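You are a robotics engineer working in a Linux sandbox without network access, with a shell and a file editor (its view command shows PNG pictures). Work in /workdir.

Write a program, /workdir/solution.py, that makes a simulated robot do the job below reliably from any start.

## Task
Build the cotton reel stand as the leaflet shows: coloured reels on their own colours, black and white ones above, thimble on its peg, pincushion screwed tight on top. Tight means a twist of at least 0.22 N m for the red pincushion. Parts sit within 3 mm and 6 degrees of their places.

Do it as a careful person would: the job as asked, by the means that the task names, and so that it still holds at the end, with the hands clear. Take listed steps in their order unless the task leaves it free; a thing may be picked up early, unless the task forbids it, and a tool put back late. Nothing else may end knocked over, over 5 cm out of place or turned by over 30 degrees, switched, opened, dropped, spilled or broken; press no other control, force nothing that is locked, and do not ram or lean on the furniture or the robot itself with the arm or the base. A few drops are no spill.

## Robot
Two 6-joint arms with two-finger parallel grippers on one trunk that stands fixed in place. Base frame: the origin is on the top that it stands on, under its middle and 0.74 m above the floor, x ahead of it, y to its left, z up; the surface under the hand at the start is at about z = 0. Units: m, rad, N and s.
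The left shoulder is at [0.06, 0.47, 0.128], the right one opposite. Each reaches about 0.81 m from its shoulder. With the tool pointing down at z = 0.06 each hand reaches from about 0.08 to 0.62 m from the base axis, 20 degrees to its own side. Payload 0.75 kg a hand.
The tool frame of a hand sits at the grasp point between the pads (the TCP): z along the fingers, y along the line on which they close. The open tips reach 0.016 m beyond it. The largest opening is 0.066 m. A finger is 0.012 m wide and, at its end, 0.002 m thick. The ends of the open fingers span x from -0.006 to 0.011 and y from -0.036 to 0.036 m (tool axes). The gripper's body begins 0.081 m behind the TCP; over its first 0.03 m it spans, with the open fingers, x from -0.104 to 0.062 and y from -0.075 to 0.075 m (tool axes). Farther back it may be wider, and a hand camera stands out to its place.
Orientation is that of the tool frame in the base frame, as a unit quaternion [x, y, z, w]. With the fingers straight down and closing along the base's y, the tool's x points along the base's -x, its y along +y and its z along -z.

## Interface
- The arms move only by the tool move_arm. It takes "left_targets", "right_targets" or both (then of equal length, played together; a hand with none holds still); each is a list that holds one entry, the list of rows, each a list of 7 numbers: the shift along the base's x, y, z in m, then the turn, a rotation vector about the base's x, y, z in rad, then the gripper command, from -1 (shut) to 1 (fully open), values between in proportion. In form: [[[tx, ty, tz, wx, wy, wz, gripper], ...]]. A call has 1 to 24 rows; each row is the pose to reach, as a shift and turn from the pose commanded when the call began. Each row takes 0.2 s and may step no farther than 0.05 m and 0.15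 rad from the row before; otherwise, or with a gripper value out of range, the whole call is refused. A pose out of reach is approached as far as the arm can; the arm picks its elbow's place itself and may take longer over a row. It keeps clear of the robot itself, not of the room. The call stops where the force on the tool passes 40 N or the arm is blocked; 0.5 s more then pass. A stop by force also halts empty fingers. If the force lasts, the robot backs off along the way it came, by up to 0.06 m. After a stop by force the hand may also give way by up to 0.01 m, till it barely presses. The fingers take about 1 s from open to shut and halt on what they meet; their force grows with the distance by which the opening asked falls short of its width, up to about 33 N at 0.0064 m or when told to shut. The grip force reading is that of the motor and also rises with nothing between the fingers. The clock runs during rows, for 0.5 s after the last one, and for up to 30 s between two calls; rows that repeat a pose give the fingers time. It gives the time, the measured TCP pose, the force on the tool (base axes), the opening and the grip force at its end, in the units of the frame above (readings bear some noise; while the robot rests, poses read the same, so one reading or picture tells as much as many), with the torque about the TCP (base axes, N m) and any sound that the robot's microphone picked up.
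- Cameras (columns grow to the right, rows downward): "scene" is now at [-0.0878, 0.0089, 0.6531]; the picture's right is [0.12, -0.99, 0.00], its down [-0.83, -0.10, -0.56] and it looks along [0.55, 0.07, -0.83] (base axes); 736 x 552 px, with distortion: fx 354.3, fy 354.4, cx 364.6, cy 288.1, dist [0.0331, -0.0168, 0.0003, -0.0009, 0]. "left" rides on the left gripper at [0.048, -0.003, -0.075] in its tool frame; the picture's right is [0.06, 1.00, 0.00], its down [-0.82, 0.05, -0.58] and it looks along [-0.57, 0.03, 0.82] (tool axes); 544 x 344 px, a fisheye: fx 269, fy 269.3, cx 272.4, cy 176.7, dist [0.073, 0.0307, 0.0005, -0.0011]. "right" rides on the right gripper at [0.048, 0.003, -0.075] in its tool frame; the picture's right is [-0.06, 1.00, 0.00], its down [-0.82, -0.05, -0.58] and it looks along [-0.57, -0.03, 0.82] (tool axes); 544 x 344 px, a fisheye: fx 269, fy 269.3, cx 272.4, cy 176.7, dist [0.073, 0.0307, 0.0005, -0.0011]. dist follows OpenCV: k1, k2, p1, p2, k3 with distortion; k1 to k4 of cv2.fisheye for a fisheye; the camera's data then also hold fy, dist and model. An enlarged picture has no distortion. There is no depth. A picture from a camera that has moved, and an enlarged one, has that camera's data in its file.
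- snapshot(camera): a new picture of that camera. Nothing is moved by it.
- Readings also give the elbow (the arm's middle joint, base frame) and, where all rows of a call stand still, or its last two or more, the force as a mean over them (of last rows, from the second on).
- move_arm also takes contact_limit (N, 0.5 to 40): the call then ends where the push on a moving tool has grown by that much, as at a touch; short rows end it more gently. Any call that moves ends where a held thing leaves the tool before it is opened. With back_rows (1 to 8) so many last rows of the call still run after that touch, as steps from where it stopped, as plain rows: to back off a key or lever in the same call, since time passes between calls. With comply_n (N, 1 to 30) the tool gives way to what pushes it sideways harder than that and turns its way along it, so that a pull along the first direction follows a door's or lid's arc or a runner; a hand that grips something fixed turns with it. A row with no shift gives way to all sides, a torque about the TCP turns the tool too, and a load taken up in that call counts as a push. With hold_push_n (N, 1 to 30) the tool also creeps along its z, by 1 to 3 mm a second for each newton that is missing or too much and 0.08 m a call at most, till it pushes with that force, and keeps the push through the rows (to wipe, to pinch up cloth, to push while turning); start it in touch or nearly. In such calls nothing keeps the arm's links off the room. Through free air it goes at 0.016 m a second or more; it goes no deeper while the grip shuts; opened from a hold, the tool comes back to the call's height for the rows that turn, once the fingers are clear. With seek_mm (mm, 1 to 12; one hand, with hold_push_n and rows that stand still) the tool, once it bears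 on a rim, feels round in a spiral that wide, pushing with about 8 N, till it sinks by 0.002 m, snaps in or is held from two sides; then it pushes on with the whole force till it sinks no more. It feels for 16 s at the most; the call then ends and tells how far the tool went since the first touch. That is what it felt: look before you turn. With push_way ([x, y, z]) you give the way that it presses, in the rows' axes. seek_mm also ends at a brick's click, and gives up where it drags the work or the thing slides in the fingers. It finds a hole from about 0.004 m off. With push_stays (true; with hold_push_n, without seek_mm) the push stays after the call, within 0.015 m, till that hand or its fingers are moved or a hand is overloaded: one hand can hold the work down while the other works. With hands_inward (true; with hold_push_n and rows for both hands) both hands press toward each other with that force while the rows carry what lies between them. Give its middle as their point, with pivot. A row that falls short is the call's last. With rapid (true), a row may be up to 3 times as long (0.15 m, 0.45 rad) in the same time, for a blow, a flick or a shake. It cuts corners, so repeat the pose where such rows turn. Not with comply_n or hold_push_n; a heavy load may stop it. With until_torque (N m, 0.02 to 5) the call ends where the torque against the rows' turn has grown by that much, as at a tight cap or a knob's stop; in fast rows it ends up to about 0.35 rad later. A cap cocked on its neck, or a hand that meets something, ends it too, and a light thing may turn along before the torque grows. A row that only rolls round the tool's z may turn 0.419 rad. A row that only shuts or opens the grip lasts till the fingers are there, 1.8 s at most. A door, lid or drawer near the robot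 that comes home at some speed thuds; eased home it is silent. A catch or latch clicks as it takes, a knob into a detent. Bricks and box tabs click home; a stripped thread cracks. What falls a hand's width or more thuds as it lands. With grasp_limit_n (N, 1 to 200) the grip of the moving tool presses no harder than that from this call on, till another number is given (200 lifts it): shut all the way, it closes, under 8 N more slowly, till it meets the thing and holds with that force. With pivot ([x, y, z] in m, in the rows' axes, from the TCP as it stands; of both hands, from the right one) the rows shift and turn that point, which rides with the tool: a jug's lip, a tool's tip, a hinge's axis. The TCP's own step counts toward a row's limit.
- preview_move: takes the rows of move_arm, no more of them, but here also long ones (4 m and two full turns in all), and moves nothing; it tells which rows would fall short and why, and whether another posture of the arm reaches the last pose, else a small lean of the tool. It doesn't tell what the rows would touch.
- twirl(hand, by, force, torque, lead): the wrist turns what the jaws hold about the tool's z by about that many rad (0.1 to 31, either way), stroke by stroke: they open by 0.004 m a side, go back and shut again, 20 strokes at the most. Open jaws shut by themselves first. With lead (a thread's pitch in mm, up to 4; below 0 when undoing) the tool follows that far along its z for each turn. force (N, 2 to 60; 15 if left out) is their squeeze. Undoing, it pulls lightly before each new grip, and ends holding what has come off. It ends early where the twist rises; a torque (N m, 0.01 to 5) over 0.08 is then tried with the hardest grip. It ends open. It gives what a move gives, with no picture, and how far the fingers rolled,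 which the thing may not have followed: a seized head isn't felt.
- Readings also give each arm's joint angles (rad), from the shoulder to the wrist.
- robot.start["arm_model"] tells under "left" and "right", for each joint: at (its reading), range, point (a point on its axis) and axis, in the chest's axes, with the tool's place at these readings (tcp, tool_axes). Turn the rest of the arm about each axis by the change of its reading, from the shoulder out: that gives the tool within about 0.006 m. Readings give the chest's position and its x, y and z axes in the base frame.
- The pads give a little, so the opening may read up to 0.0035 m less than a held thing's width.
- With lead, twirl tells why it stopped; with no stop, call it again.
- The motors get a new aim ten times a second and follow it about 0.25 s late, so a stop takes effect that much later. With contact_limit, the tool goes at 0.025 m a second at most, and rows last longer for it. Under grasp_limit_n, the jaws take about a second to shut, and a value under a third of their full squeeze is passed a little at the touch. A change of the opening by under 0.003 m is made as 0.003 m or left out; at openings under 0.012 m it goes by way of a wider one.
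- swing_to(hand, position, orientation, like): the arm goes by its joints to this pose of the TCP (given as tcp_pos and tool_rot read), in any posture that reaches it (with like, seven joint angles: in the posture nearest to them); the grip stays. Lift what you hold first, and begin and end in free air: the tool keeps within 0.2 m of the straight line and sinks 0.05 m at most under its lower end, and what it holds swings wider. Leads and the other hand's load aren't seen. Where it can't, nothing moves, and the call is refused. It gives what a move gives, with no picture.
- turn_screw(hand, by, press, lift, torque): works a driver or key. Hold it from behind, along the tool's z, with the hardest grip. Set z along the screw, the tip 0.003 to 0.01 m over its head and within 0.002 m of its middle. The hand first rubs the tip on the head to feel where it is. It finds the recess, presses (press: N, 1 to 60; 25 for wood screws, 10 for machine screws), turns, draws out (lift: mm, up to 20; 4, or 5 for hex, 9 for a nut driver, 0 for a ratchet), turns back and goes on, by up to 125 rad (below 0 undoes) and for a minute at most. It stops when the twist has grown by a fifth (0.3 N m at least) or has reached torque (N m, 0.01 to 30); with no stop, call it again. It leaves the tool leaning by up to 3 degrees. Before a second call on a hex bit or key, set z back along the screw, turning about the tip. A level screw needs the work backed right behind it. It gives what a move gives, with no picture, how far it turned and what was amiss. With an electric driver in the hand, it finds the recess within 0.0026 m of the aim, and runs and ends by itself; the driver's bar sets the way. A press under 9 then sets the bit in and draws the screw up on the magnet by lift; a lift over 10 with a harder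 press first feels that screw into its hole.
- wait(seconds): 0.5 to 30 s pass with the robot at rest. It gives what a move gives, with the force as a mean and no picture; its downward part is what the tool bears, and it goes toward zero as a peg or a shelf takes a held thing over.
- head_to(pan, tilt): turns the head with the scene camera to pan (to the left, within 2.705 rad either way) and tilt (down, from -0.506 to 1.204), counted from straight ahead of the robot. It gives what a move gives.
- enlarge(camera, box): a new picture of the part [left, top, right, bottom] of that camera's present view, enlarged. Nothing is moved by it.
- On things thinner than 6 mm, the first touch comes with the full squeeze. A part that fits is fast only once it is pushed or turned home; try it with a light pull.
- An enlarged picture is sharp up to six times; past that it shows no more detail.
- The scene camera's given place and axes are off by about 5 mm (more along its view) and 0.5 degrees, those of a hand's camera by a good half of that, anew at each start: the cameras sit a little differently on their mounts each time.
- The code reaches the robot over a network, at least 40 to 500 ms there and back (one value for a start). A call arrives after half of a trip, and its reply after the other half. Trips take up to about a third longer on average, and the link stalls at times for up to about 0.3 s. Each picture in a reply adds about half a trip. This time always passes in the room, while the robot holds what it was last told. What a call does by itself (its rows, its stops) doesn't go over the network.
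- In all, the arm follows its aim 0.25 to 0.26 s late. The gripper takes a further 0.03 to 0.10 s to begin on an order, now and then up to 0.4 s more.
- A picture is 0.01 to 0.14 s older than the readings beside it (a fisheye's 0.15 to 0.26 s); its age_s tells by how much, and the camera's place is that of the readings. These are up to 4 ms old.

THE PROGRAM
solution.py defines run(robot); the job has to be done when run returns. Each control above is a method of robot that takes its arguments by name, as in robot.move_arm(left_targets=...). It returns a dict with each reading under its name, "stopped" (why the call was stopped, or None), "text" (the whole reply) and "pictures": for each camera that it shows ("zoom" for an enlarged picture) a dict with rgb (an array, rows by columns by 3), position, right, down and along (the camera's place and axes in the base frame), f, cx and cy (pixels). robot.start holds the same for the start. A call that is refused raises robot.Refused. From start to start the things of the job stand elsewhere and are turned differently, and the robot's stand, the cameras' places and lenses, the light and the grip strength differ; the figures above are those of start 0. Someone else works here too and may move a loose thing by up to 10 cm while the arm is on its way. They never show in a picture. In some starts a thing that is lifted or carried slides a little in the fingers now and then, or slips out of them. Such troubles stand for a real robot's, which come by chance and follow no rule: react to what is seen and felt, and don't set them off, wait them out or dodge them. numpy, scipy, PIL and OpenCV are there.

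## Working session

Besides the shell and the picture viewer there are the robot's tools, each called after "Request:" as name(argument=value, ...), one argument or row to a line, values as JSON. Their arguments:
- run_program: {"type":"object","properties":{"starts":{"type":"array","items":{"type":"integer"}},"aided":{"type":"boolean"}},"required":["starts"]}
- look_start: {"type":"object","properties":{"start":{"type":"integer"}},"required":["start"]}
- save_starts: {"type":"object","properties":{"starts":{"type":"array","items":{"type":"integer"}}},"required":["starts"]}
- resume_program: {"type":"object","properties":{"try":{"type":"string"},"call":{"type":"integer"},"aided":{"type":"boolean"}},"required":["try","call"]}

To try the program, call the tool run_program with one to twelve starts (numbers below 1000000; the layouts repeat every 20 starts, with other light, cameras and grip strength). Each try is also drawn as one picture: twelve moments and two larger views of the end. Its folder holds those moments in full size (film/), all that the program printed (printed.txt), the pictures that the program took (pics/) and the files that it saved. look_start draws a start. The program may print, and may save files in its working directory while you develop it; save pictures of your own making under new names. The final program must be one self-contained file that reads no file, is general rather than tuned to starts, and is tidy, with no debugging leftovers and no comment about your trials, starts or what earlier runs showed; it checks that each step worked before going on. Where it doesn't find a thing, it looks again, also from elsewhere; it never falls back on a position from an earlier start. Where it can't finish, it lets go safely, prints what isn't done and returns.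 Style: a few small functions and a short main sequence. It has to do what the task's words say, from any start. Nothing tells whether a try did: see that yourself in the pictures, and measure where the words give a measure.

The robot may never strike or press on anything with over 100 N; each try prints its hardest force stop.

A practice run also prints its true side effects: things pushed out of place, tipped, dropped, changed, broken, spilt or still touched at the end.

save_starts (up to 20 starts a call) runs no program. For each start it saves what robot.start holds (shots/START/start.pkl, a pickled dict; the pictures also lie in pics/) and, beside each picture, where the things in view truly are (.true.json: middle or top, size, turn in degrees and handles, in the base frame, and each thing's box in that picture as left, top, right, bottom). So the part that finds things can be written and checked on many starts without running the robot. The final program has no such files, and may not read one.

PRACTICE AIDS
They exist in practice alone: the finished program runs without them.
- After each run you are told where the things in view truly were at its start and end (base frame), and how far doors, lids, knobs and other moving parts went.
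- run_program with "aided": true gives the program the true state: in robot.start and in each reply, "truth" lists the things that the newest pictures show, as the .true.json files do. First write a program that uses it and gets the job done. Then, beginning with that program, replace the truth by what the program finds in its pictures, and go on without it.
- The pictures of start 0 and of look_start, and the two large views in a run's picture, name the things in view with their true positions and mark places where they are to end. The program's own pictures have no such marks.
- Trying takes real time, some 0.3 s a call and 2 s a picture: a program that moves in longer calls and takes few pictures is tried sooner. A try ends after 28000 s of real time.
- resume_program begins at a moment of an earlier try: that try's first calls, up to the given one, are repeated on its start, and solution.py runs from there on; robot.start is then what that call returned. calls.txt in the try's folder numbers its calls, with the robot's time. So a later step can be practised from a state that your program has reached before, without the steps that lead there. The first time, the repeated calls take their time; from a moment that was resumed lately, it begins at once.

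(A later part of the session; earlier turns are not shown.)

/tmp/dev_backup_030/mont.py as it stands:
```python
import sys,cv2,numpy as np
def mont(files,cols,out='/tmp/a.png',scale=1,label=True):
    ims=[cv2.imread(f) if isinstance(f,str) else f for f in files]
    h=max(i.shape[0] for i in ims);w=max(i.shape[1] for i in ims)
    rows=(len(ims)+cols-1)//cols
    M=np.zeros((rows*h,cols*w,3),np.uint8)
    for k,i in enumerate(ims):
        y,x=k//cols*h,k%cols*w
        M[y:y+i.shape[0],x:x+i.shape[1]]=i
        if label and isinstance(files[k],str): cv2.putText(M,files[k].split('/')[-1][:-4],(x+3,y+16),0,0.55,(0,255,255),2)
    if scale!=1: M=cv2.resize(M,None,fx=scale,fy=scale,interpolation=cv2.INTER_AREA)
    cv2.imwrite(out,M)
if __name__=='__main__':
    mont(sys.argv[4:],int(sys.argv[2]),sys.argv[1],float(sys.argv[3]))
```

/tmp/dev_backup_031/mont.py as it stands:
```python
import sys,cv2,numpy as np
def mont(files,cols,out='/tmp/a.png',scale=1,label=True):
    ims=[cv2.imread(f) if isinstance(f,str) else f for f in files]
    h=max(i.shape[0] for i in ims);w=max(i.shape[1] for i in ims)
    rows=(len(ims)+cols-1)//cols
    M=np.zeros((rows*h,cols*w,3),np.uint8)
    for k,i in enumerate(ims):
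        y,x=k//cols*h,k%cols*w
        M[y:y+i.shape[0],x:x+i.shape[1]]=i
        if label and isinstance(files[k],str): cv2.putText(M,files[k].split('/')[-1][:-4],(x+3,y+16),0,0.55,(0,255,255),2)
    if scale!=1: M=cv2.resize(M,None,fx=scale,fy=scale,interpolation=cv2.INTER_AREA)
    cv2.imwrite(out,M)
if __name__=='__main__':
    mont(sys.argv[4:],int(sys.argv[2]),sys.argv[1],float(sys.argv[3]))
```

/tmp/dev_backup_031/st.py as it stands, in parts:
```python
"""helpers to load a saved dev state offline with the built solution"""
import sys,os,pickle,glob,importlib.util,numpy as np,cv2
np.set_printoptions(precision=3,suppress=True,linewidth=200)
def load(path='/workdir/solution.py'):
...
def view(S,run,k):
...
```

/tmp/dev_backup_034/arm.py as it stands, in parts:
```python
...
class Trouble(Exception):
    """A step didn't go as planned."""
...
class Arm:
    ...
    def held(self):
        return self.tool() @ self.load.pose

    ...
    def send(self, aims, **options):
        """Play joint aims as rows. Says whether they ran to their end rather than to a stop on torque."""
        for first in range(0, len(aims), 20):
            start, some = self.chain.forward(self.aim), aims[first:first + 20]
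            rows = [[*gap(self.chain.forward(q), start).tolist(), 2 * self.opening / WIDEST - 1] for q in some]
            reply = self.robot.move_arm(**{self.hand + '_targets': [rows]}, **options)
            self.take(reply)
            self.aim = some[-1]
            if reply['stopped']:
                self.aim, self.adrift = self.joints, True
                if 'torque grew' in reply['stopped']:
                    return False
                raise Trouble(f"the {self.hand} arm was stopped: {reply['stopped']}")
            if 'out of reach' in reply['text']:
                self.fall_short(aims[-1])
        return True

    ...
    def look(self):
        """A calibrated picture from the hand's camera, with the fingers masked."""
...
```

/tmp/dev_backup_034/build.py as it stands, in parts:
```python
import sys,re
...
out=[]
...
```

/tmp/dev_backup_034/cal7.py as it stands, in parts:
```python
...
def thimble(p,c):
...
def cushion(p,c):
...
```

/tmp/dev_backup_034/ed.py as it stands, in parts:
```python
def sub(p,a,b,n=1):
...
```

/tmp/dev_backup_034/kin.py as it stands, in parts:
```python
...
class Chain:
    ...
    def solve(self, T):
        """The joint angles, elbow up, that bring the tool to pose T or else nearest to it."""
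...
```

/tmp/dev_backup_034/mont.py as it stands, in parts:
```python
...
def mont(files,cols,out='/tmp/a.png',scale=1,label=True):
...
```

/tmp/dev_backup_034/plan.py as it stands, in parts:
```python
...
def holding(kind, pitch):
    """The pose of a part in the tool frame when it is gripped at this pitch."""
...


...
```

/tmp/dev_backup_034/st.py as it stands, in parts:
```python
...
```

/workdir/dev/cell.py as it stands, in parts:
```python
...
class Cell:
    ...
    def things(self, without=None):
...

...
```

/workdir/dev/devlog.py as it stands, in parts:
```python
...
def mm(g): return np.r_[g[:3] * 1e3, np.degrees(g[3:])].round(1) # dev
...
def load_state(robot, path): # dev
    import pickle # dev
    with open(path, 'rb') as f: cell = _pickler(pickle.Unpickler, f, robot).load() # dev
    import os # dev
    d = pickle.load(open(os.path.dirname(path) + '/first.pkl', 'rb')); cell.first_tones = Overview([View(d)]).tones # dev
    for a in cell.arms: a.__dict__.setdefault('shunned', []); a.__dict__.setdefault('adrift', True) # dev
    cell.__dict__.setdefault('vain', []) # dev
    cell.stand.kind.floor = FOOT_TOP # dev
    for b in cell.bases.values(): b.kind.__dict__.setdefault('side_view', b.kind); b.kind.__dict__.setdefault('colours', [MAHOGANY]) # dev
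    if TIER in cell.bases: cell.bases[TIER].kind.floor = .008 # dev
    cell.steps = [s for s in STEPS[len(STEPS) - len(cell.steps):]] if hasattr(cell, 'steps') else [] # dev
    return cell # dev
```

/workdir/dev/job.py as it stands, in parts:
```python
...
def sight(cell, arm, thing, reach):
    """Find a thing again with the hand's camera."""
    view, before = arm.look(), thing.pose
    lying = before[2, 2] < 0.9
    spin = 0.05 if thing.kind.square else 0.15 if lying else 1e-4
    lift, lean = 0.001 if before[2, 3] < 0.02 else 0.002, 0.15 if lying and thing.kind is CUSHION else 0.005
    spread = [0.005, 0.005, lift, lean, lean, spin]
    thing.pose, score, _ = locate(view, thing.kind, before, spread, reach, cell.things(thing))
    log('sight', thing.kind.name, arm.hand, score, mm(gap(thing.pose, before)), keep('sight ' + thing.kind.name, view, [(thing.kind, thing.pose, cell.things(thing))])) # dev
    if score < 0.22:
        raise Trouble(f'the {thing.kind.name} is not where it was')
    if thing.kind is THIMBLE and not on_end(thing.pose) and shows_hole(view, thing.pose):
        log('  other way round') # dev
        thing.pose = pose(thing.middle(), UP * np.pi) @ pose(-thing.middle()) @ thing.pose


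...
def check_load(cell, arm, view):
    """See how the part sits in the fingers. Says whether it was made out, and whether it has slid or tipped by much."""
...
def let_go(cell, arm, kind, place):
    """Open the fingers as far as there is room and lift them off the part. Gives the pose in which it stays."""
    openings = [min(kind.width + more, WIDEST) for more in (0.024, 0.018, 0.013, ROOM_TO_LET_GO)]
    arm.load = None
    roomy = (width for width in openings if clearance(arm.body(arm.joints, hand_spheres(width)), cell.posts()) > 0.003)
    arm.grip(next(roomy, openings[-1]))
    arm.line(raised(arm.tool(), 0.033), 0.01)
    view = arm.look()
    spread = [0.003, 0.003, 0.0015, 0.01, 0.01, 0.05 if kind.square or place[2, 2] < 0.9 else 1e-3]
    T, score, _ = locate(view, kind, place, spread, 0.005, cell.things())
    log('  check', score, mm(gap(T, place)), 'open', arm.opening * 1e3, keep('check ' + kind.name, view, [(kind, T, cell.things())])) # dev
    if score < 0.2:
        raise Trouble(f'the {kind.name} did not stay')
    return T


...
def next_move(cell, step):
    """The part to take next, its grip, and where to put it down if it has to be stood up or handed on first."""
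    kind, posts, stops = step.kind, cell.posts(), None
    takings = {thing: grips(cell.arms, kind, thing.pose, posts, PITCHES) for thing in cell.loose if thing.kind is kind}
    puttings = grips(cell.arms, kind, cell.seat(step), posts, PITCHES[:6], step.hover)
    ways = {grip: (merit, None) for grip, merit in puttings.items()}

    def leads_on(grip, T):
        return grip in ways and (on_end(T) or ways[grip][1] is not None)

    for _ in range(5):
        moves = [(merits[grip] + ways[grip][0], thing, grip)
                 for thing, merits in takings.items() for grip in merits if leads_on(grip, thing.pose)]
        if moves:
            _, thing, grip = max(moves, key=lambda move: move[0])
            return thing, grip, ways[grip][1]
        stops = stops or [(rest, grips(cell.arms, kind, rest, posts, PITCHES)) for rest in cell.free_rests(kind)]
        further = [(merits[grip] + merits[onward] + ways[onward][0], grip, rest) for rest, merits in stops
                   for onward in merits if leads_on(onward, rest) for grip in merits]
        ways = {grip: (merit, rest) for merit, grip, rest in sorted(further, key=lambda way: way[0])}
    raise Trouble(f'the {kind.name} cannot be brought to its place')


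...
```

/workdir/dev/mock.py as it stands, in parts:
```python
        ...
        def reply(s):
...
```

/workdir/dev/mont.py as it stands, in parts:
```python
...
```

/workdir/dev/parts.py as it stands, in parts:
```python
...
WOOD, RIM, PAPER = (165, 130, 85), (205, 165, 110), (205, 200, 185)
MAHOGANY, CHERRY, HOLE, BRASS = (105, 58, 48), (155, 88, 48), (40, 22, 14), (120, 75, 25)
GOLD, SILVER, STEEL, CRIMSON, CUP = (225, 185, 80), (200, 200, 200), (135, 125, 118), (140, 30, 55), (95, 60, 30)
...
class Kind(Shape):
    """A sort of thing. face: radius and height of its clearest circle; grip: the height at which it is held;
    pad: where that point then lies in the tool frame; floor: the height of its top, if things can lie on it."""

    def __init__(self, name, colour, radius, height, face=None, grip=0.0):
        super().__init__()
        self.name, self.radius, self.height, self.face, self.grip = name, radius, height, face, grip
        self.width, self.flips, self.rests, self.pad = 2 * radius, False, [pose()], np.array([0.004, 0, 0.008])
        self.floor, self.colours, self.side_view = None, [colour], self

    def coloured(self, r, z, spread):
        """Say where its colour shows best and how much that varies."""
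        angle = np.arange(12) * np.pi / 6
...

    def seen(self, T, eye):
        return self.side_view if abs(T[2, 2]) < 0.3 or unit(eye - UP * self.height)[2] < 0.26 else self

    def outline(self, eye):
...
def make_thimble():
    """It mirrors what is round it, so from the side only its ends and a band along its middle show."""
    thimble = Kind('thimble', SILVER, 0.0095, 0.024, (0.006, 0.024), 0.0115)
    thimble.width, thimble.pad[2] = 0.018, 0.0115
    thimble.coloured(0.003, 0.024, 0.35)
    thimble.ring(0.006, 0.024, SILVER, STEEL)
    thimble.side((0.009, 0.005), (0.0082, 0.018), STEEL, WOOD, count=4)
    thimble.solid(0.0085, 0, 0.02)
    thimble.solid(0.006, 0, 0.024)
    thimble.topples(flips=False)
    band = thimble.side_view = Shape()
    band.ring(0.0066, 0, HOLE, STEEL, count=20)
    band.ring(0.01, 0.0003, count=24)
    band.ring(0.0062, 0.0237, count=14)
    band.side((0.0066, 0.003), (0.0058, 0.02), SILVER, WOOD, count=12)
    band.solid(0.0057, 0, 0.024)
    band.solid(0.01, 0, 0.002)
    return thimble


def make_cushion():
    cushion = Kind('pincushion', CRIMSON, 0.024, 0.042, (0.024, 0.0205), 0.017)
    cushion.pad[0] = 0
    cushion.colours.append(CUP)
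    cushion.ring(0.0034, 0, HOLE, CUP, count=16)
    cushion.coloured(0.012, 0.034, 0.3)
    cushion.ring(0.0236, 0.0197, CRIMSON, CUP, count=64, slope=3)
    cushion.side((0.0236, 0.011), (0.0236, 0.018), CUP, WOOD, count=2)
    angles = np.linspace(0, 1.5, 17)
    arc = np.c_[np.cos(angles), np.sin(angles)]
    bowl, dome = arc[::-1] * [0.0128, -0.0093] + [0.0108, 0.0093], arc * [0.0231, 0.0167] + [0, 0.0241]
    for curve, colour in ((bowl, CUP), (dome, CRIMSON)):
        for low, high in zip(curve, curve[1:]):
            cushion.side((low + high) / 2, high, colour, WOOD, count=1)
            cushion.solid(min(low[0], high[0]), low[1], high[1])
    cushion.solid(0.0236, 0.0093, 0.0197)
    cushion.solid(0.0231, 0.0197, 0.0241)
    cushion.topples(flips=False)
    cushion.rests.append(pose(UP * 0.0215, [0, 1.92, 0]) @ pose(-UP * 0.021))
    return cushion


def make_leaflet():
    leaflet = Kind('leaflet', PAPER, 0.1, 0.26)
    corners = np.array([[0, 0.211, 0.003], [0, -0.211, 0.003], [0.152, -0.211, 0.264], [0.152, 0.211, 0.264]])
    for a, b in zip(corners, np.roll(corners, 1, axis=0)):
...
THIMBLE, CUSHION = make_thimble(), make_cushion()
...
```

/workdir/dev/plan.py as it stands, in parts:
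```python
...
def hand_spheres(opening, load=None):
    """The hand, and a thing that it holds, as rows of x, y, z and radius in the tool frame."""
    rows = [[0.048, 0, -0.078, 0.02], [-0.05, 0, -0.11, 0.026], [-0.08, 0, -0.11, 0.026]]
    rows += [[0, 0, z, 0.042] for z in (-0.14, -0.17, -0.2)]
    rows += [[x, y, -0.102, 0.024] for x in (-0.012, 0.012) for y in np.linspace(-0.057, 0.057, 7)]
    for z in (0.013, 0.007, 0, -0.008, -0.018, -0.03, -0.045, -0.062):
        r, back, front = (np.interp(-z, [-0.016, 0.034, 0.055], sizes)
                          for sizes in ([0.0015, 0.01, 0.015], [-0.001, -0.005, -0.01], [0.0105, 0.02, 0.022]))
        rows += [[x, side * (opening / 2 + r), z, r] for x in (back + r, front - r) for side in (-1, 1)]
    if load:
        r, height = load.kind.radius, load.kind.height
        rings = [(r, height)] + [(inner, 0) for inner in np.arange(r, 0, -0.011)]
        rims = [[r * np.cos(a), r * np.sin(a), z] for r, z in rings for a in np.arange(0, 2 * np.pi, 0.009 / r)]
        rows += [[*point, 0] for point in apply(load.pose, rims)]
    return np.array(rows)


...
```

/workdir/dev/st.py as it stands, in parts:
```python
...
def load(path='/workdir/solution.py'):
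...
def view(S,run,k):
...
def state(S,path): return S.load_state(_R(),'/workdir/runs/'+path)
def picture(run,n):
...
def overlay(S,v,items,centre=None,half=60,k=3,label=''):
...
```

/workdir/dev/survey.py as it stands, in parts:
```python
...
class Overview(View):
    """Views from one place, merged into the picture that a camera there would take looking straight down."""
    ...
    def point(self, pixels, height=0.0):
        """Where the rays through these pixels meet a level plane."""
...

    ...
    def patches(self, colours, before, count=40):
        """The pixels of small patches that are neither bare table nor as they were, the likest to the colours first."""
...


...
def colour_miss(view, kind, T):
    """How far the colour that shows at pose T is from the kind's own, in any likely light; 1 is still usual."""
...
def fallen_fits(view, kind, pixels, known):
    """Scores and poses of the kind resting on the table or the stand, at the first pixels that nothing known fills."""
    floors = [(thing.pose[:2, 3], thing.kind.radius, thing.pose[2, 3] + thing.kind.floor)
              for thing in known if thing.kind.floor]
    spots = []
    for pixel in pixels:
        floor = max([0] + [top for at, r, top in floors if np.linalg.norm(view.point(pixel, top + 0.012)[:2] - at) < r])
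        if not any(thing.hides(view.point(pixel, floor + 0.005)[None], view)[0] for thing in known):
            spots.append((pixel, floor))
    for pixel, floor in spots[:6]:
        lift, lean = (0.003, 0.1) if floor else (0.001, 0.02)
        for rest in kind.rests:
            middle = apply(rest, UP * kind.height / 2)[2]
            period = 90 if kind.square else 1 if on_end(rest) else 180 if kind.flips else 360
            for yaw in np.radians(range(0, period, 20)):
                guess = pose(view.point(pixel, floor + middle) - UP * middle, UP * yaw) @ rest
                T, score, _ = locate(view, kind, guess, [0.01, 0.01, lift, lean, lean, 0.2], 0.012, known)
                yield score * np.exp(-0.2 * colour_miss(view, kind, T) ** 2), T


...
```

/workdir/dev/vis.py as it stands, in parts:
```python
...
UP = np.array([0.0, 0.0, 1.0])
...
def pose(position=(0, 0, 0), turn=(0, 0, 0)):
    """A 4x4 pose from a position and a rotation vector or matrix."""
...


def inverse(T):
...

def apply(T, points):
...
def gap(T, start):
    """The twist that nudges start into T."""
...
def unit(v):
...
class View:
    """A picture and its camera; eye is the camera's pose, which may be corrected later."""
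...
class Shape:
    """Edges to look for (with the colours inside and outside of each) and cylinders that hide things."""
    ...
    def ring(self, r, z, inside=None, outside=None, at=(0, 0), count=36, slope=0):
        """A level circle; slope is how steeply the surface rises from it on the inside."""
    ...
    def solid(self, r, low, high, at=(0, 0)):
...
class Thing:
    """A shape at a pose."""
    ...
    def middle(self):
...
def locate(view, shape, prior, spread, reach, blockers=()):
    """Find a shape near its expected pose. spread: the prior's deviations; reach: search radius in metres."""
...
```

View /workdir/runs/039_start98/film.png

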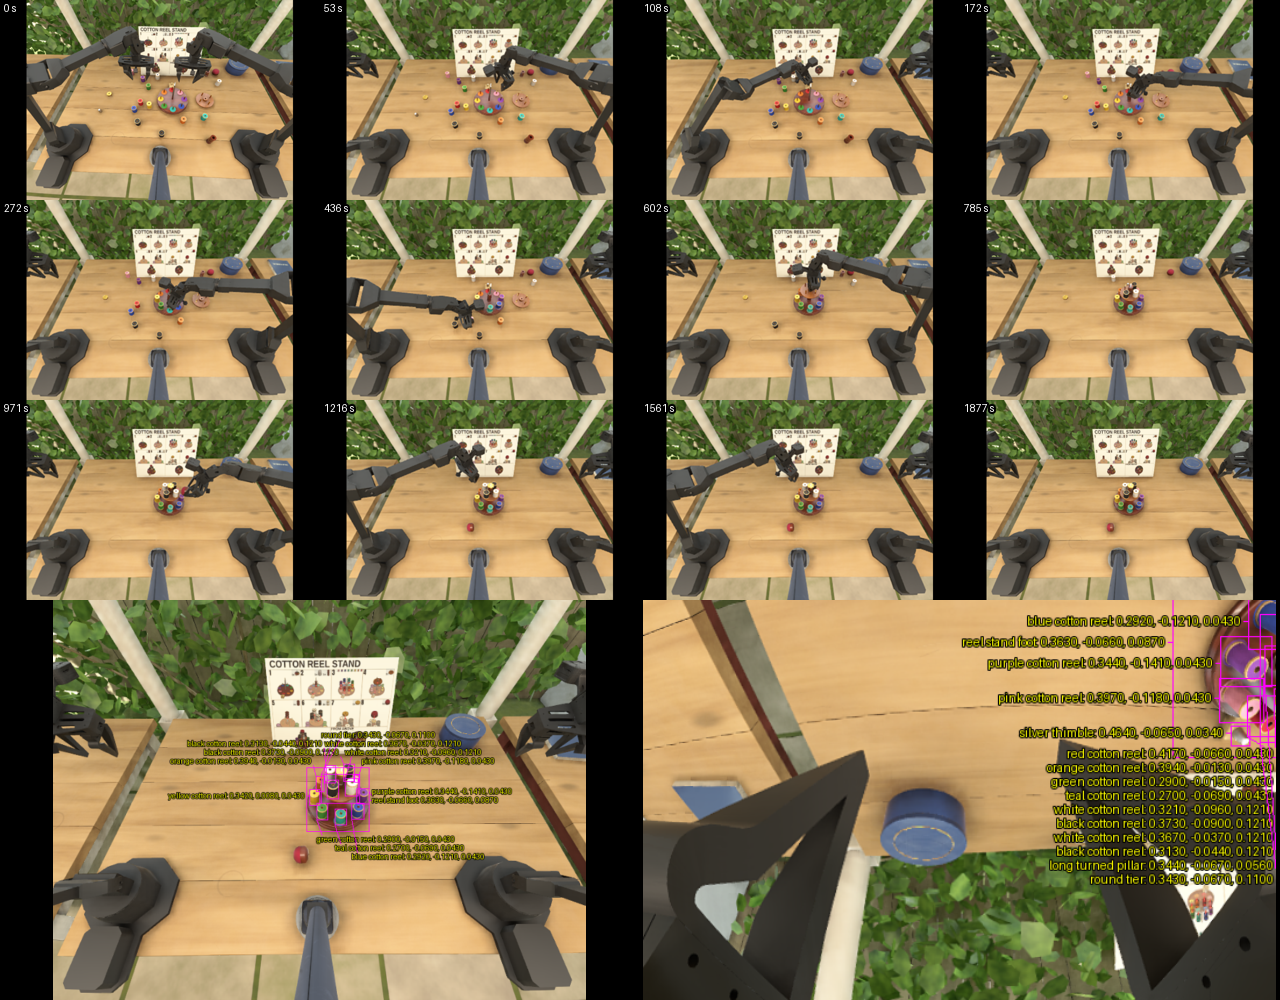

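```bash
cd /workdir/dev; python3 - <<'E'
from ed import *
sub('plan.py',"""    rows = [[0.048, 0, -0.078, 0.02], [-0.05, 0, -0.11, 0.026], [-0.08, 0, -0.11, 0.026]]
    rows += [[0, 0, z, 0.042] for z in (-0.14, -0.17, -0.2)]
""","""    rows = [[0.048, 0, -0.078, 0.02], [-0.05, 0, -0.11, 0.026], [-0.08, 0, -0.11, 0.026]]
    rows += [[0, 0, z, 0.042] for z in (-0.14, -0.17, -0.2)] + [[-0.092, y, -0.097, 0.014] for y in (-0.011, 0.011)]
""")
sub('parts.py',"self.floor, self.colours, self.side_view = None, [colour], self","self.floor, self.colours, self.side_view, self.underside = None, [colour], self, self")
sub('parts.py',"""        return self.side_view if abs(T[2, 2]) < 0.3 or unit(eye - UP * self.height)[2] < 0.26 else self
""","""        elevation = unit(eye - UP * self.height)[2]
        return self.underside if elevation < -0.85 else self.side_view if elevation < 0.26 or abs(T[2, 2]) < 0.3 else self
""")
sub('parts.py',"band = thimble.side_view = Shape()","band = thimble.side_view = thimble.underside = Shape()")
sub('parts.py',"    cushion.ring(0.0034, 0, HOLE, CUP, count=16)\n","")
sub('parts.py',"""    cushion.rests.append(pose(UP * 0.0215, [0, 1.92, 0]) @ pose(-UP * 0.021))
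""","""    cushion.rests.append(pose(UP * 0.0215, [0, 1.92, 0]) @ pose(-UP * 0.021))
    cup = cushion.underside = Shape()
    cup.ring(0.0034, 0, HOLE, CUP, count=28)
    cup.ring(0.0232, 0.0068, CUP, WOOD, count=28)
    cup.ring(0.0236, 0.0197, CUP, WOOD, count=40)
    cup.solid(0.0236, 0.0093, 0.0197)
""")
sub('devlog.py',"b.kind.__dict__.setdefault('side_view', b.kind);","b.kind.__dict__.setdefault('side_view', b.kind); b.kind.__dict__.setdefault('underside', b.kind);")
sub('arm.py',"""                if 'torque grew' in reply['stopped']:
                    return False
""","""                if 'torque grew' in reply['stopped']:
                    return False
                if not self.load:
                    self.shunned.append(aims[-1])
""")
E
cd /workdir; python3 dev/build.py x_res
cat > /tmp/t2.py <<'E'
import sys;sys.path.insert(0,'/workdir/dev')
from st import *
from mont import mont
S=load();run='039_start98';K=S.CUSHION;ims=[]
v,it=view(S,run,2);T0=it[0][1]
T,s,_=S.locate(v,K,T0,[.005,.005,.002,.15,.15,.15],.012);print('sight',s,S.mm(S.gap(T,T0)),T[:3,2])
ims.append(overlay(S,v,[(K,T,[])],half=60,k=3,label='%.2f'%s))
c=state(S,run+'/state117.pkl');arm=c.arms[1]
for k in (3,4,6):
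    v,it=view(S,run,k);arm.joints=arm.chain.solve(v.read@S.inverse(S.inverse(arm.chain.tool)@S.View(picture('035_start98','000_right')).read))
    arm.load=S.Thing(K,S.holding(K,np.radians(135)));S.keep=lambda *a:''
    S.check_load(c,arm,v)
    ims.append(overlay(S,v,[(K,arm.held(),[])],half=90,k=2))
v,it=view(S,run,1);T0=it[-2][1] if it[-2][0]=='pincushion' else [i for i in it if i[0]=='pincushion'][0][1]
T,s,_=S.locate(v,K,T0,[.01,.01,.001,.02,.02,.2],.012,[c.stand,c.bases[S.TIER]]);print('map',s,S.colour_miss(type('V',(),{'colours':v.colours,'pixels':v.pixels,'ceiling':255})(),K,T))
ims.append(overlay(S,v,[(K,T,[c.stand,c.bases[S.TIER]])],half=60,k=3,label='%.2f'%s))
mont(ims,3,'/tmp/m.png',.9)
E
python3 /tmp/t2.py 2>&1 | tail -12 | cut -c1-200
```

```text
built 1818 lines
sight 0.48763894121913565 [ 1.7 -1.9 -0.5  6.1  5.3 -0.2] [-0.1    0.075 -0.992]
  load 0.4540006536670645 0.5926630581268859 [-0.8  0.5 -1.8 -0.8  6.1 -0.7] w 45.900000000000006 
  load 0.41342592500989206 0.5275337883567744 [-0.8  0.3 -1.7 -0.6  5.3 -0.6] w 45.900000000000006 
  load 0.427611649459381 0.5715036538964474 [-0.8  0.3 -1.9 -0.6  5.6 -0.5] w 45.900000000000006 
map 0.39266080859037356 0.6238675229114287
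```

View /tmp/m.png

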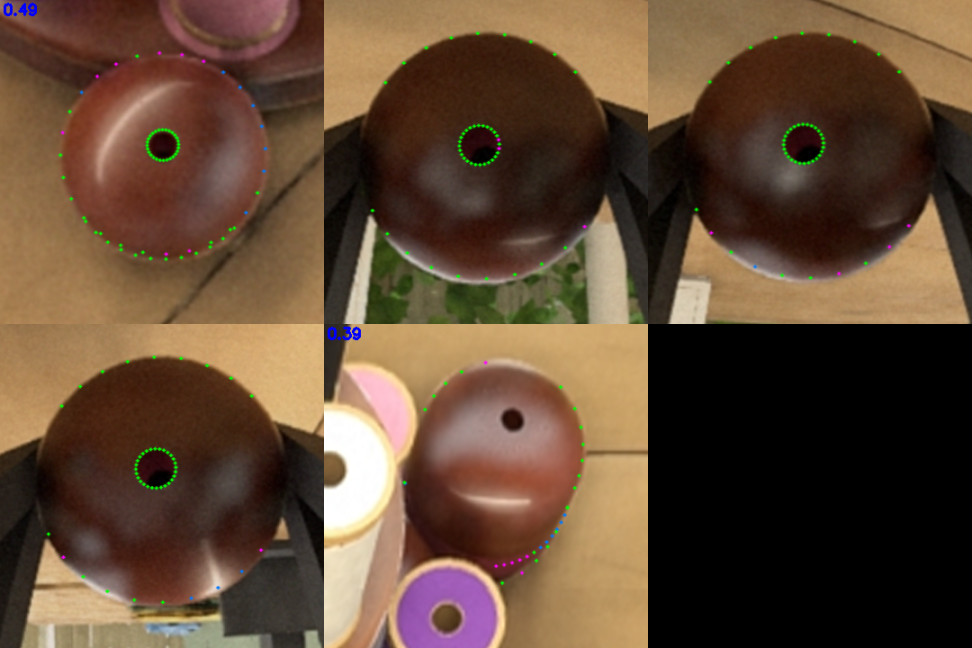

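```bash
cd /workdir; (timeout 550 python3 dev/t_feas.py 0 20 2>&1 | cut -c1-200 | head; timeout 400 python3 dev/t_feas.py 1000 1050 2>&1 | cut -c1-200 | head -12) & (timeout 550 python3 dev/t_feas.py 1050 1120 2>&1 | cut -c1-200 | head -12); wait
```

```text
(no output)
```

Request:
resume_program(
  try="035_start98",
  call=493,
)

```text
start 98: the program ran to its end; ended at 1207 s after 131 calls; force stops 0; side effects: none; picture: runs/040_start98/film.png
truly, at the start (base frame, m): reel stand foot middle [0.363, -0.066, 0.087], turned 91.0 degrees; red cotton reel middle [0.311, 0.131, 0.021], turned 93.0 degrees; orange cotton reel middle [0.199, -0.124, 0.021], turned 173.0 degrees; yellow cotton reel middle [0.292, 0.076, 0.021], turned -54.0 degrees; green cotton reel middle [0.437, 0.093, 0.021], turned 34.0 degrees; teal cotton reel middle [0.222, -0.245, 0.021], turned -162.0 degrees; blue cotton reel middle [0.259, 0.163, 0.021], turned 23.0 degrees; purple cotton reel middle [0.507, 0.138, 0.021], turned -153.0 degrees; pink cotton reel middle [0.572, 0.226, 0.021], turned -104.0 degrees; white cotton reel middle [0.49, -0.384, 0.021], turned 159.0 degrees; black cotton reel middle [0.116, -0.005, 0.021], turned 177.0 degrees; white cotton reel middle [0.534, 0.035, 0.021], turned -72.0 degrees; black cotton reel middle [0.177, 0.132, 0.021], turned 118.0 degrees; silver thimble middle [0.25, 0.372, 0.012], turned 154.0 degrees; long turned pillar middle [0.092, -0.255, 0.034], turned -128.0 degrees; round tier middle [0.353, -0.275, 0.02], turned -21.0 degrees
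truly, at the end (base frame, m): reel stand foot middle [0.363, -0.066, 0.087], turned 91.0 degrees; red cotton reel middle [0.417, -0.066, 0.043], turned 109.0 degrees; orange cotton reel middle [0.394, -0.013, 0.043], turned -166.0 degrees; yellow cotton reel middle [0.342, 0.008, 0.043], turned -38.0 degrees; green cotton reel middle [0.29, -0.015, 0.043], turned 16.0 degrees; teal cotton reel middle [0.27, -0.069, 0.043], turned -158.0 degrees; blue cotton reel middle [0.292, -0.121, 0.043], turned 25.0 degrees; purple cotton reel middle [0.344, -0.141, 0.043], turned -152.0 degrees; pink cotton reel middle [0.397, -0.118, 0.043], turned -157.0 degrees; white cotton reel middle [0.321, -0.096, 0.121], turned -149.0 degrees; black cotton reel middle [0.373, -0.09, 0.121], turned -150.0 degrees; white cotton reel middle [0.367, -0.037, 0.121], turned -127.0 degrees; black cotton reel middle [0.313, -0.044, 0.121], turned 139.0 degrees; silver thimble middle [0.464, -0.065, 0.034], turned -83.0 degrees; long turned pillar middle [0.344, -0.067, 0.056], turned -153.0 degrees; round tier middle [0.343, -0.067, 0.11], turned 7.0 degrees
Setback: the pincushion did not stay.
Setback: the pincushion cannot be brought to its place.
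Setback: the pincushion cannot be brought to its place.
Setback: the pincushion cannot be brought to its place.
Setback: the pincushion cannot be brought to its place.
Setback: the pincushion cannot be brought to its place.
Setback: the pincushion cannot be brought to its place.
Setback: the pincushion cannot be brought to its place.
False
```

```bash
cd /workdir/runs/040_start98; cut -c1-170 log.txt | head -44; ls k*.jpg | tr '\n' ' '
```

```text
  10 survey foot [0.56, 0.56] [-0.3  0.4  0.   0.   0.   0.4]
  10   on seat? 0.05 2.61
  29 found pin(FALLEN 42) 0.36
  29 survey 1 missing [] k001
  29 == step 17 call 12
  43 pick pincushion right 135
  55   pin False [-1.2  0.1 -5.5 -0.1  1.1 -0.1]
  57 sight pincushion right 0.50 [ 3.7 -2.8 -0.7  4.2  5.5  0. ] k002
  61   at [ 0.2  0.1 -1.4  0.   0.2 -0.2] width 46.20 22.90
  77   load 0.58 0.67 [-0.2  0.4  1.8 -1.9 -1.1 -1.9] w 46.20 
  82   over [-0.5 -0.5  0.8 -0.1 -0.1  0.4]
  82   put down [-1.   1.5 -1.2  0.1  0.1  0.2]
  86   check 0.11 [ 2.3 -4.   0.5  0.  -0.  -0.4] open 66.00 k003
  86 TROUBLE Trouble('the pincushion did not stay') call 32
  86 == step 117 call 32
  99 survey foot [0.55, 0.55] [0. 0. 0. 0. 0. 0.]
  99   on seat? 0.05 2.61
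 118 found pin(FALLEN 47) 0.29
 118 survey 1 missing [] k004
 118 == step 17 call 47
 134 TROUBLE Trouble('the pincushion cannot be brought to its place') call 47
 134 == step 217 call 47
 157 survey foot [0.55, 0.55] [-0. -0.  0.  0.  0. -0.]
 157   on seat? 0.05 2.62
 176 found pin(FALLEN 47) 0.30
 176 survey 1 missing [] k005
 176 == step 17 call 59
 192 TROUBLE Trouble('the pincushion cannot be brought to its place') call 59
 192 == step 317 call 59
 213 survey foot [0.55, 0.55] [0. 0. 0. 0. 0. 0.]
 214   on seat? 0.05 2.61
 232 found pin(FALLEN 47) 0.29
 232 survey 1 missing [] k006
 232 == step 17 call 71
 248 TROUBLE Trouble('the pincushion cannot be brought to its place') call 71
 248 == step 417 call 71
 269 survey foot [0.55, 0.55] [-0. -0.  0.  0.  0.  0.]
 270   on seat? 0.05 2.59
 288 found pin(FALLEN 47) 0.30
 288 survey 1 missing [] k007
 288 == step 17 call 83
 305 TROUBLE Trouble('the pincushion cannot be brought to its place') call 83
 305 == step 517 call 83
 326 survey foot [0.55, 0.55] [ 0. -0.  0.  0.  0.  0.]
k001_map.jpg k002_sight_pincushion.jpg k003_check_pincushion.jpg k004_map.jpg k005_map.jpg k006_map.jpg k007_map.jpg k008_map.jpg k009_map.jpg k010_map.jpg k011_map.jpg 
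```

```bash
cd /workdir/runs/040_start98; python3 - <<'E'
import sys;sys.path.insert(0,'/workdir/dev')
import cv2
from mont import mont
a=cv2.imread('k003_check_pincushion.jpg');b=cv2.imread('k004_map.jpg')
mont([cv2.resize(a,None,fx=.7,fy=.7),cv2.resize(b[150:1000,350:1250],None,fx=.8,fy=.8)],2,'/tmp/m.png')
E
```

```text
(no output)
```

View /tmp/m.png

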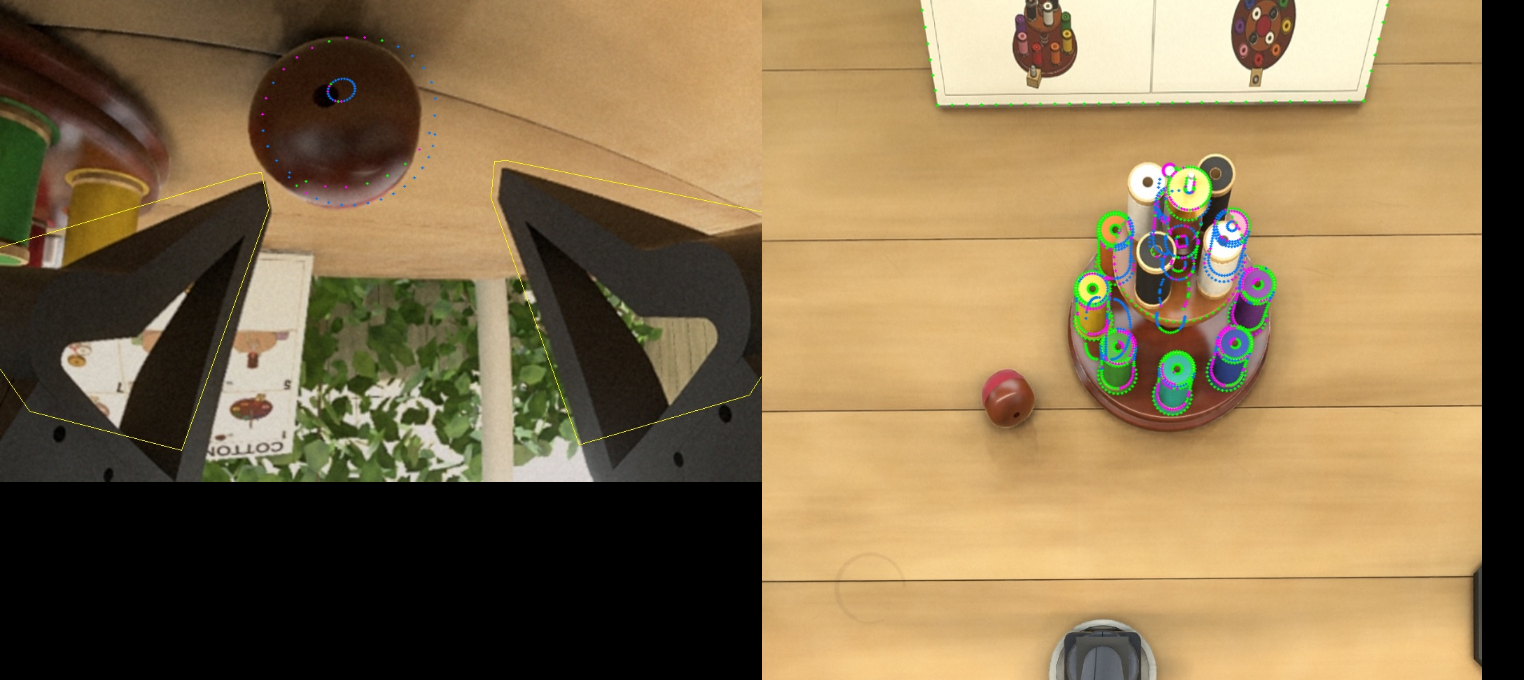

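```bash
cd /workdir; cp runs/036_start98/first.pkl runs/040_start98/; cat > /tmp/t3.py <<'E'
import sys;sys.path.insert(0,'/workdir/dev')
from st import *
from mont import mont
S=load();run='040_start98';K=S.CUSHION;ims=[]
c=state(S,run+'/state117.pkl')
v0,it=view(S,run,4)
d=v0.data;raw=S.View(d);v=S.Overview([raw]);v.eye=v0.eye
known=c.things()
px=v.patches(K.colours,[c.first_tones])
print([(tuple(p.tolist()),v.point(p,.02)[:2].round(2).tolist()) for p in px[:8]])
p=min(px,key=lambda p:np.linalg.norm(p-[660,650]));print(p,[i for i,q in enumerate(px) if (q==p).all()])
fits=sorted(S.fallen_fits(v,K,[p],known),key=lambda f:-f[0])
for s,T in fits[:4]:
    print(round(s,2),S.colour_miss(v,K,T),T[:3,2],T[:3,3]);ims.append(overlay(S,v,[(K,T,known)],half=50,k=3,label='%.2f'%s))
best=[]
for tilt in (80,100,120,140):
  for yaw in range(0,360,20):
    g=S.pose(v.point(p,.022),S.UP*np.radians(yaw))@S.pose(turn=[0,np.radians(tilt),0])@S.pose(-S.UP*.021)
    T,s,_=S.locate(v,K,g,[.01,.01,.002,.15,.15,.2],.012,known);best.append((s,T))
best.sort(key=lambda f:-f[0])
for s,T in best[:2]:
    print('free',round(s,2),S.colour_miss(v,K,T),T[:3,2],S.Thing(K,T).middle());ims.append(overlay(S,v,[(K,T,known)],half=50,k=3,label='%.2f'%s))
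mont(ims,3,'/tmp/m.png',1)
E
python3 /tmp/t3.py 2>&1 | tail -12 | cut -c1-300
```

```text
[((652, 673), [0.25, 0.09]), ((902, 532), [0.36, -0.1]), ((821, 642), [0.27, -0.04]), ((872, 518), [0.37, -0.08]), ((879, 433), [0.43, -0.08]), ((764, 579), [0.32, 0.01]), ((786, 435), [0.43, -0.01]), ((890, 581), [0.32, -0.09])]
[652 673] [0]
0.26 0.8314655711775878 [ 0.267 -0.901 -0.342] [0.263 0.108 0.029]
0.25 0.7213639655318074 [0.399 0.917 0.   ] [0.257 0.075 0.024]
0.25 0.7687246375848799 [ 0.287  0.895 -0.342] [0.261 0.074 0.029]
0.25 0.8974941811435959 [ 0.886  0.315 -0.341] [0.246 0.082 0.029]
free 0.51 0.8573232322255986 [ 0.876  0.476 -0.071] [0.268 0.091 0.024]
free 0.45 0.9392581907031646 [ 0.902  0.42  -0.094] [0.267 0.091 0.024]
```

View /tmp/m.png

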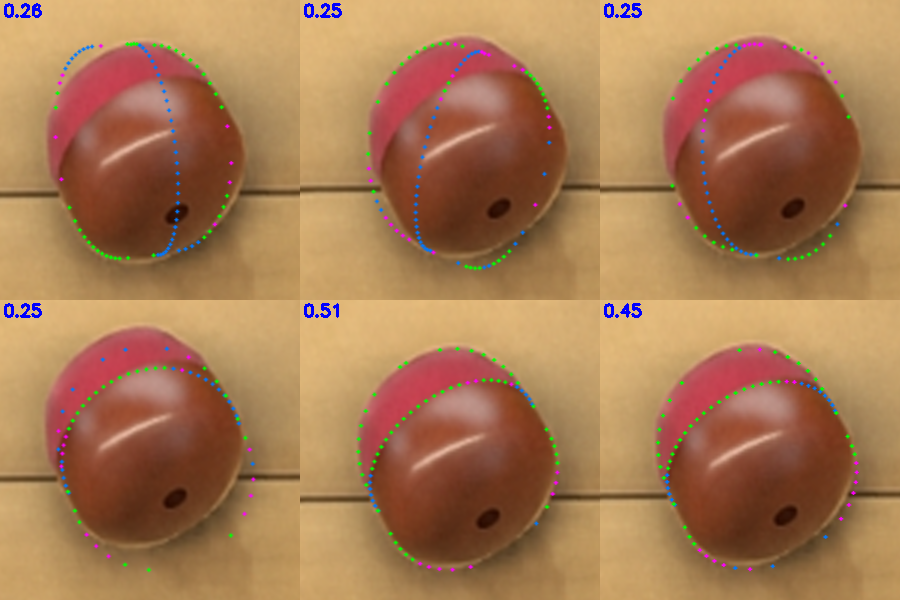

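```bash
cd /workdir/dev; python3 - <<'E'
from ed import *
sub('parts.py','''    """A sort of thing. face: radius and height of its clearest circle; grip: the height at which it is held;
    pad: where that point then lies in the tool frame; floor: the height of its top, if things can lie on it."""
''','''    """A sort of thing. face: radius and height of its clearest circle; grip: the height at which it is held;
    pad: where that point then lies in the tool frame; floor: the height of its top, if things can lie on it;
    rests: the ways in which it can come to rest; rocks: by how much it may lean from those when it isn't upright."""
''')
sub('parts.py',"self.floor, self.colours, self.side_view, self.underside = None, [colour], self, self","self.floor, self.rocks, self.colours, self.side_view, self.underside = None, 0, [colour], self, self")
sub('parts.py',"""    def seen(self, T, eye):
        elevation""","""    def lean(self, T, least):
        return least if T[2, 2] > 0.9 else max(least, self.rocks)

    def seen(self, T, eye):
        elevation""")
sub('parts.py',"    cushion.pad[0] = 0\n","    cushion.pad[0], cushion.rocks = 0, 0.15\n")
sub('survey.py',"""        lift, lean = (0.003, 0.1) if floor else (0.001, 0.02)
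        for rest in kind.rests:
            middle = apply(rest, UP * kind.height / 2)[2]
""","""        for rest in kind.rests:
            middle, lean = apply(rest, UP * kind.height / 2)[2], kind.lean(rest, 0.1 if floor else 0.02)
            spread = [0.01, 0.01, max(0.001, 0.03 * lean), lean, lean, 0.2]
""")
sub('survey.py',"locate(view, kind, guess, [0.01, 0.01, lift, lean, lean, 0.2], 0.012, known)","locate(view, kind, guess, spread, max(0.012, 0.9 * kind.radius), known)")
sub('job.py',"0.15 if lying and thing.kind is CUSHION else 0.005","thing.kind.lean(before, 0.005)")
sub('job.py',"""    view = arm.look()
    spread = [0.003, 0.003, 0.0015, 0.01, 0.01, 0.05 if kind.square or place[2, 2] < 0.9 else 1e-3]
""","""    view, lean = arm.look(), kind.lean(place, 0.01)
    spread = [0.003, 0.003, 0.0015, lean, lean, 0.05 if kind.square or place[2, 2] < 0.9 else 1e-3]
""")
sub('job.py',"""    raise Trouble(f'the {kind.name} cannot be brought to its place')
""","""    cell.vain += [thing.middle() for thing in takings]
    raise Trouble(f'the {kind.name} cannot be brought to its place')
""")
sub('devlog.py',"b.kind.__dict__.setdefault('underside', b.kind);","b.kind.__dict__.setdefault('underside', b.kind); b.kind.__dict__.setdefault('rocks', 0);")
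E
cd /workdir; python3 dev/build.py x_res; python3 /tmp/t3.py 2>&1 | tail -7 | cut -c1-120
```

```text
built 1823 lines
[652 673] [0]
0.49 0.7664649568737022 [0.876 0.482 0.012] [0.251 0.082 0.024]
0.45 0.9211943256892867 [ 0.892  0.45  -0.043] [0.25  0.082 0.024]
0.38 0.9522228487152207 [ 0.869  0.484 -0.102] [0.248 0.081 0.029]
0.34 0.8748388374484675 [0.74  0.67  0.061] [0.251 0.078 0.026]
free 0.51 0.8573232322255986 [ 0.876  0.476 -0.071] [0.268 0.091 0.024]
free 0.45 0.9392581907031646 [ 0.902  0.42  -0.094] [0.267 0.091 0.024]
```

Request:
resume_program(
  try="035_start98",
  call=493,
)

```text
start 98: the program ran to its end; ended at 1161 s after 132 calls; force stops 0; side effects: none; picture: runs/041_start98/film.png
truly, at the start (base frame, m): reel stand foot middle [0.363, -0.066, 0.087], turned 91.0 degrees; red cotton reel middle [0.311, 0.131, 0.021], turned 93.0 degrees; orange cotton reel middle [0.199, -0.124, 0.021], turned 173.0 degrees; yellow cotton reel middle [0.292, 0.076, 0.021], turned -54.0 degrees; green cotton reel middle [0.437, 0.093, 0.021], turned 34.0 degrees; teal cotton reel middle [0.222, -0.245, 0.021], turned -162.0 degrees; blue cotton reel middle [0.259, 0.163, 0.021], turned 23.0 degrees; purple cotton reel middle [0.507, 0.138, 0.021], turned -153.0 degrees; pink cotton reel middle [0.572, 0.226, 0.021], turned -104.0 degrees; white cotton reel middle [0.49, -0.384, 0.021], turned 159.0 degrees; black cotton reel middle [0.116, -0.005, 0.021], turned 177.0 degrees; white cotton reel middle [0.534, 0.035, 0.021], turned -72.0 degrees; black cotton reel middle [0.177, 0.132, 0.021], turned 118.0 degrees; silver thimble middle [0.25, 0.372, 0.012], turned 154.0 degrees; long turned pillar middle [0.092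, -0.255, 0.034], turned -128.0 degrees; round tier middle [0.353, -0.275, 0.02], turned -21.0 degrees
truly, at the end (base frame, m): reel stand foot middle [0.362, -0.067, 0.087], turned 91.0 degrees; red cotton reel middle [0.416, -0.066, 0.043], turned 109.0 degrees; orange cotton reel middle [0.394, -0.013, 0.043], turned -166.0 degrees; yellow cotton reel middle [0.341, 0.008, 0.043], turned -38.0 degrees; green cotton reel middle [0.289, -0.015, 0.043], turned 17.0 degrees; teal cotton reel middle [0.269, -0.069, 0.043], turned -158.0 degrees; blue cotton reel middle [0.291, -0.121, 0.043], turned 25.0 degrees; purple cotton reel middle [0.344, -0.142, 0.043], turned -152.0 degrees; pink cotton reel middle [0.396, -0.118, 0.043], turned -157.0 degrees; white cotton reel middle [0.321, -0.096, 0.121], turned -149.0 degrees; black cotton reel middle [0.373, -0.09, 0.121], turned -150.0 degrees; white cotton reel middle [0.367, -0.037, 0.121], turned -127.0 degrees; black cotton reel middle [0.313, -0.044, 0.121], turned 139.0 degrees; silver thimble middle [0.463, -0.065, 0.034], turned -83.0 degrees; long turned pillar middle [0.344, -0.067, 0.056], turned -153.0 degrees; round tier middle [0.343, -0.067, 0.11], turned 7.0 degrees
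Setback: the right arm was stopped: stopped in row 7 (right hand): the held thing left the tool; the commanded pose is now the measured one.
Setback: the pincushion did not stay.
True
```

```bash
cd /workdir/runs/041_start98; cut -c1-150 log.txt | grep -v TEXT | head -60; python3 -c "
import cv2;a=cv2.imread('film.png');cv2.imwrite('/tmp/m.png',a[600:,:640])"
```

```text
  10 survey foot [0.56, 0.56] [-0.3  0.4  0.   0.   0.   0.4]
  11   on seat? 0.05 2.61
  30 found pin(FALLEN 42) 0.36
  30 survey 1 missing [] k001
  30 == step 17 call 12
  44 pick pincushion right 135
  56   pin False [-1.8  0.  -5.6 -0.1  1.3 -0.1]
  59 sight pincushion right 0.47 [ 1.9 -1.6 -0.3  1.   1.6  0.1] k002
  62   at [ 0.  -0.2 -0.7  0.   0.2 -0.1] width 46.20 22.60
  64 STOP 20 move_arm stopped in row 7 (right hand): the held thing left the tool; the commanded pose is now the measured one
  64 TROUBLE Trouble('the right arm was stopped: stopped in row 7 (right hand): the held thing left the tool; the commanded pose is now the measured o
  64 == step 117 call 20
  66   pin False [-1.7 -1.8 -8.9 -0.6  1.  -0. ]
  76 survey foot [0.55, 0.55] [-0.  0.  0.  0.  0.  0.]
  76   on seat? 0.05 2.61
  97 found pin(FALLEN 42) 0.46
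  97 survey 1 missing [] k003
  97 == step 17 call 36
 111 pick pincushion right 135
 125 sight pincushion right 0.47 [ 1.8 -0.8 -0.9  0.6  2.   0. ] k004
 129   at [ 0.   0.3  0.5  0.3  0.1 -0. ] width 45.90 22.90
 144   load 0.50 0.64 [ 0.4  0.8  2.4 -1.  -3.8 -1.1] w 45.90 
 148   over [ 0.3  0.2  4.5  0.   0.  -0.1]
 150   put down [ 0.3 -1.3 -2.6 -0.3 -0.4  0. ]
 153   check 0.09 [ 0.4 -0.2  0.1 -0.1  0.2  0.1] open 66.00 k005
 153 TROUBLE Trouble('the pincushion did not stay') call 54
 153 == step 217 call 54
 168 survey foot [0.55, 0.55] [0. 0. 0. 0. 0. 0.]
 168   on seat? 0.05 2.59
 189 found pin(FALLEN 24) 0.49
 189 survey 1 missing [] k006
 189 == step 17 call 69
 205 pick pincushion left 44
 216   pin False [ 1.  -0.2 -6.8 -0.2  1.3 -0.1]
 219 sight pincushion left 0.67 [-3.1 -0.7 -0.8 -1.9  3.4 -0.3] k007
 223   at [-0.9 -0.1 -1.6  0.   0.  -0.1] width 47.00 22.50
 235   load 0.50 0.58 [ 0.6  0.5 -0.  -0.2 -0.9  0.1] w 47.00 
 241   over [-0.1 -0.4  3.3 -0.   0.4  0.2]
 243   put down [ 0.7 -0.7 -0.6 -0.3  0.1  0.2]
 246   check 0.55 [ 0.6  0.7 -0.7 -0.1 -0.   0. ] open 66.00 k008
 246 pick pincushion right 20
 253 sight pincushion right 0.55 [-0.4  1.6  0.1 -0.   0.   0. ] k009
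 257   at [ 0.3  0.8 -1.4  0.1  0.   0.1] width 47.00 23.10
 264  watch 0.54 [ 0.1  0.1  0.  -0.   0.   0. ] k010
 268   load 0.56 0.64 [ 0.8  1.1 -0.   0.6 -0.3 -0.2] w 47.00 
 268   stand 0.46 [-0.4 -0.   0.  -0.  -0.  -0.5] k011
 275   over [ 0.5  0.1  1.7 -0.   0.2 -0.2]
 279   down [-0.8  1.   0.7  0.1 -0.  -0. ] [2.5 4.1 2.6]
 284   load 0.55 0.63 [ 0.3  0.3  0.2  0.4  0.4 -0.1] w 47.00 
 284   seat [-1.2  0.9 -0.5 -0.5 -0.2 -0. ]
 284 == step 18 call 110
 328   stroke 2.20 True [   3.1    0.2   -0.4    0.6    0.3 -126. ] twist -0.03 F [-3.6 -7.7 -2.6] w 47.00
 336   check 0.56 [-0.7  0.7 -0.4 -0.1 -0.   0. ] open 66.00 k012
 349 survey foot [0.56, 0.56] [-0.5 -0.3  0.   0.   0.   0.2]
 349 found
 349 survey 0 missing [] k013
```

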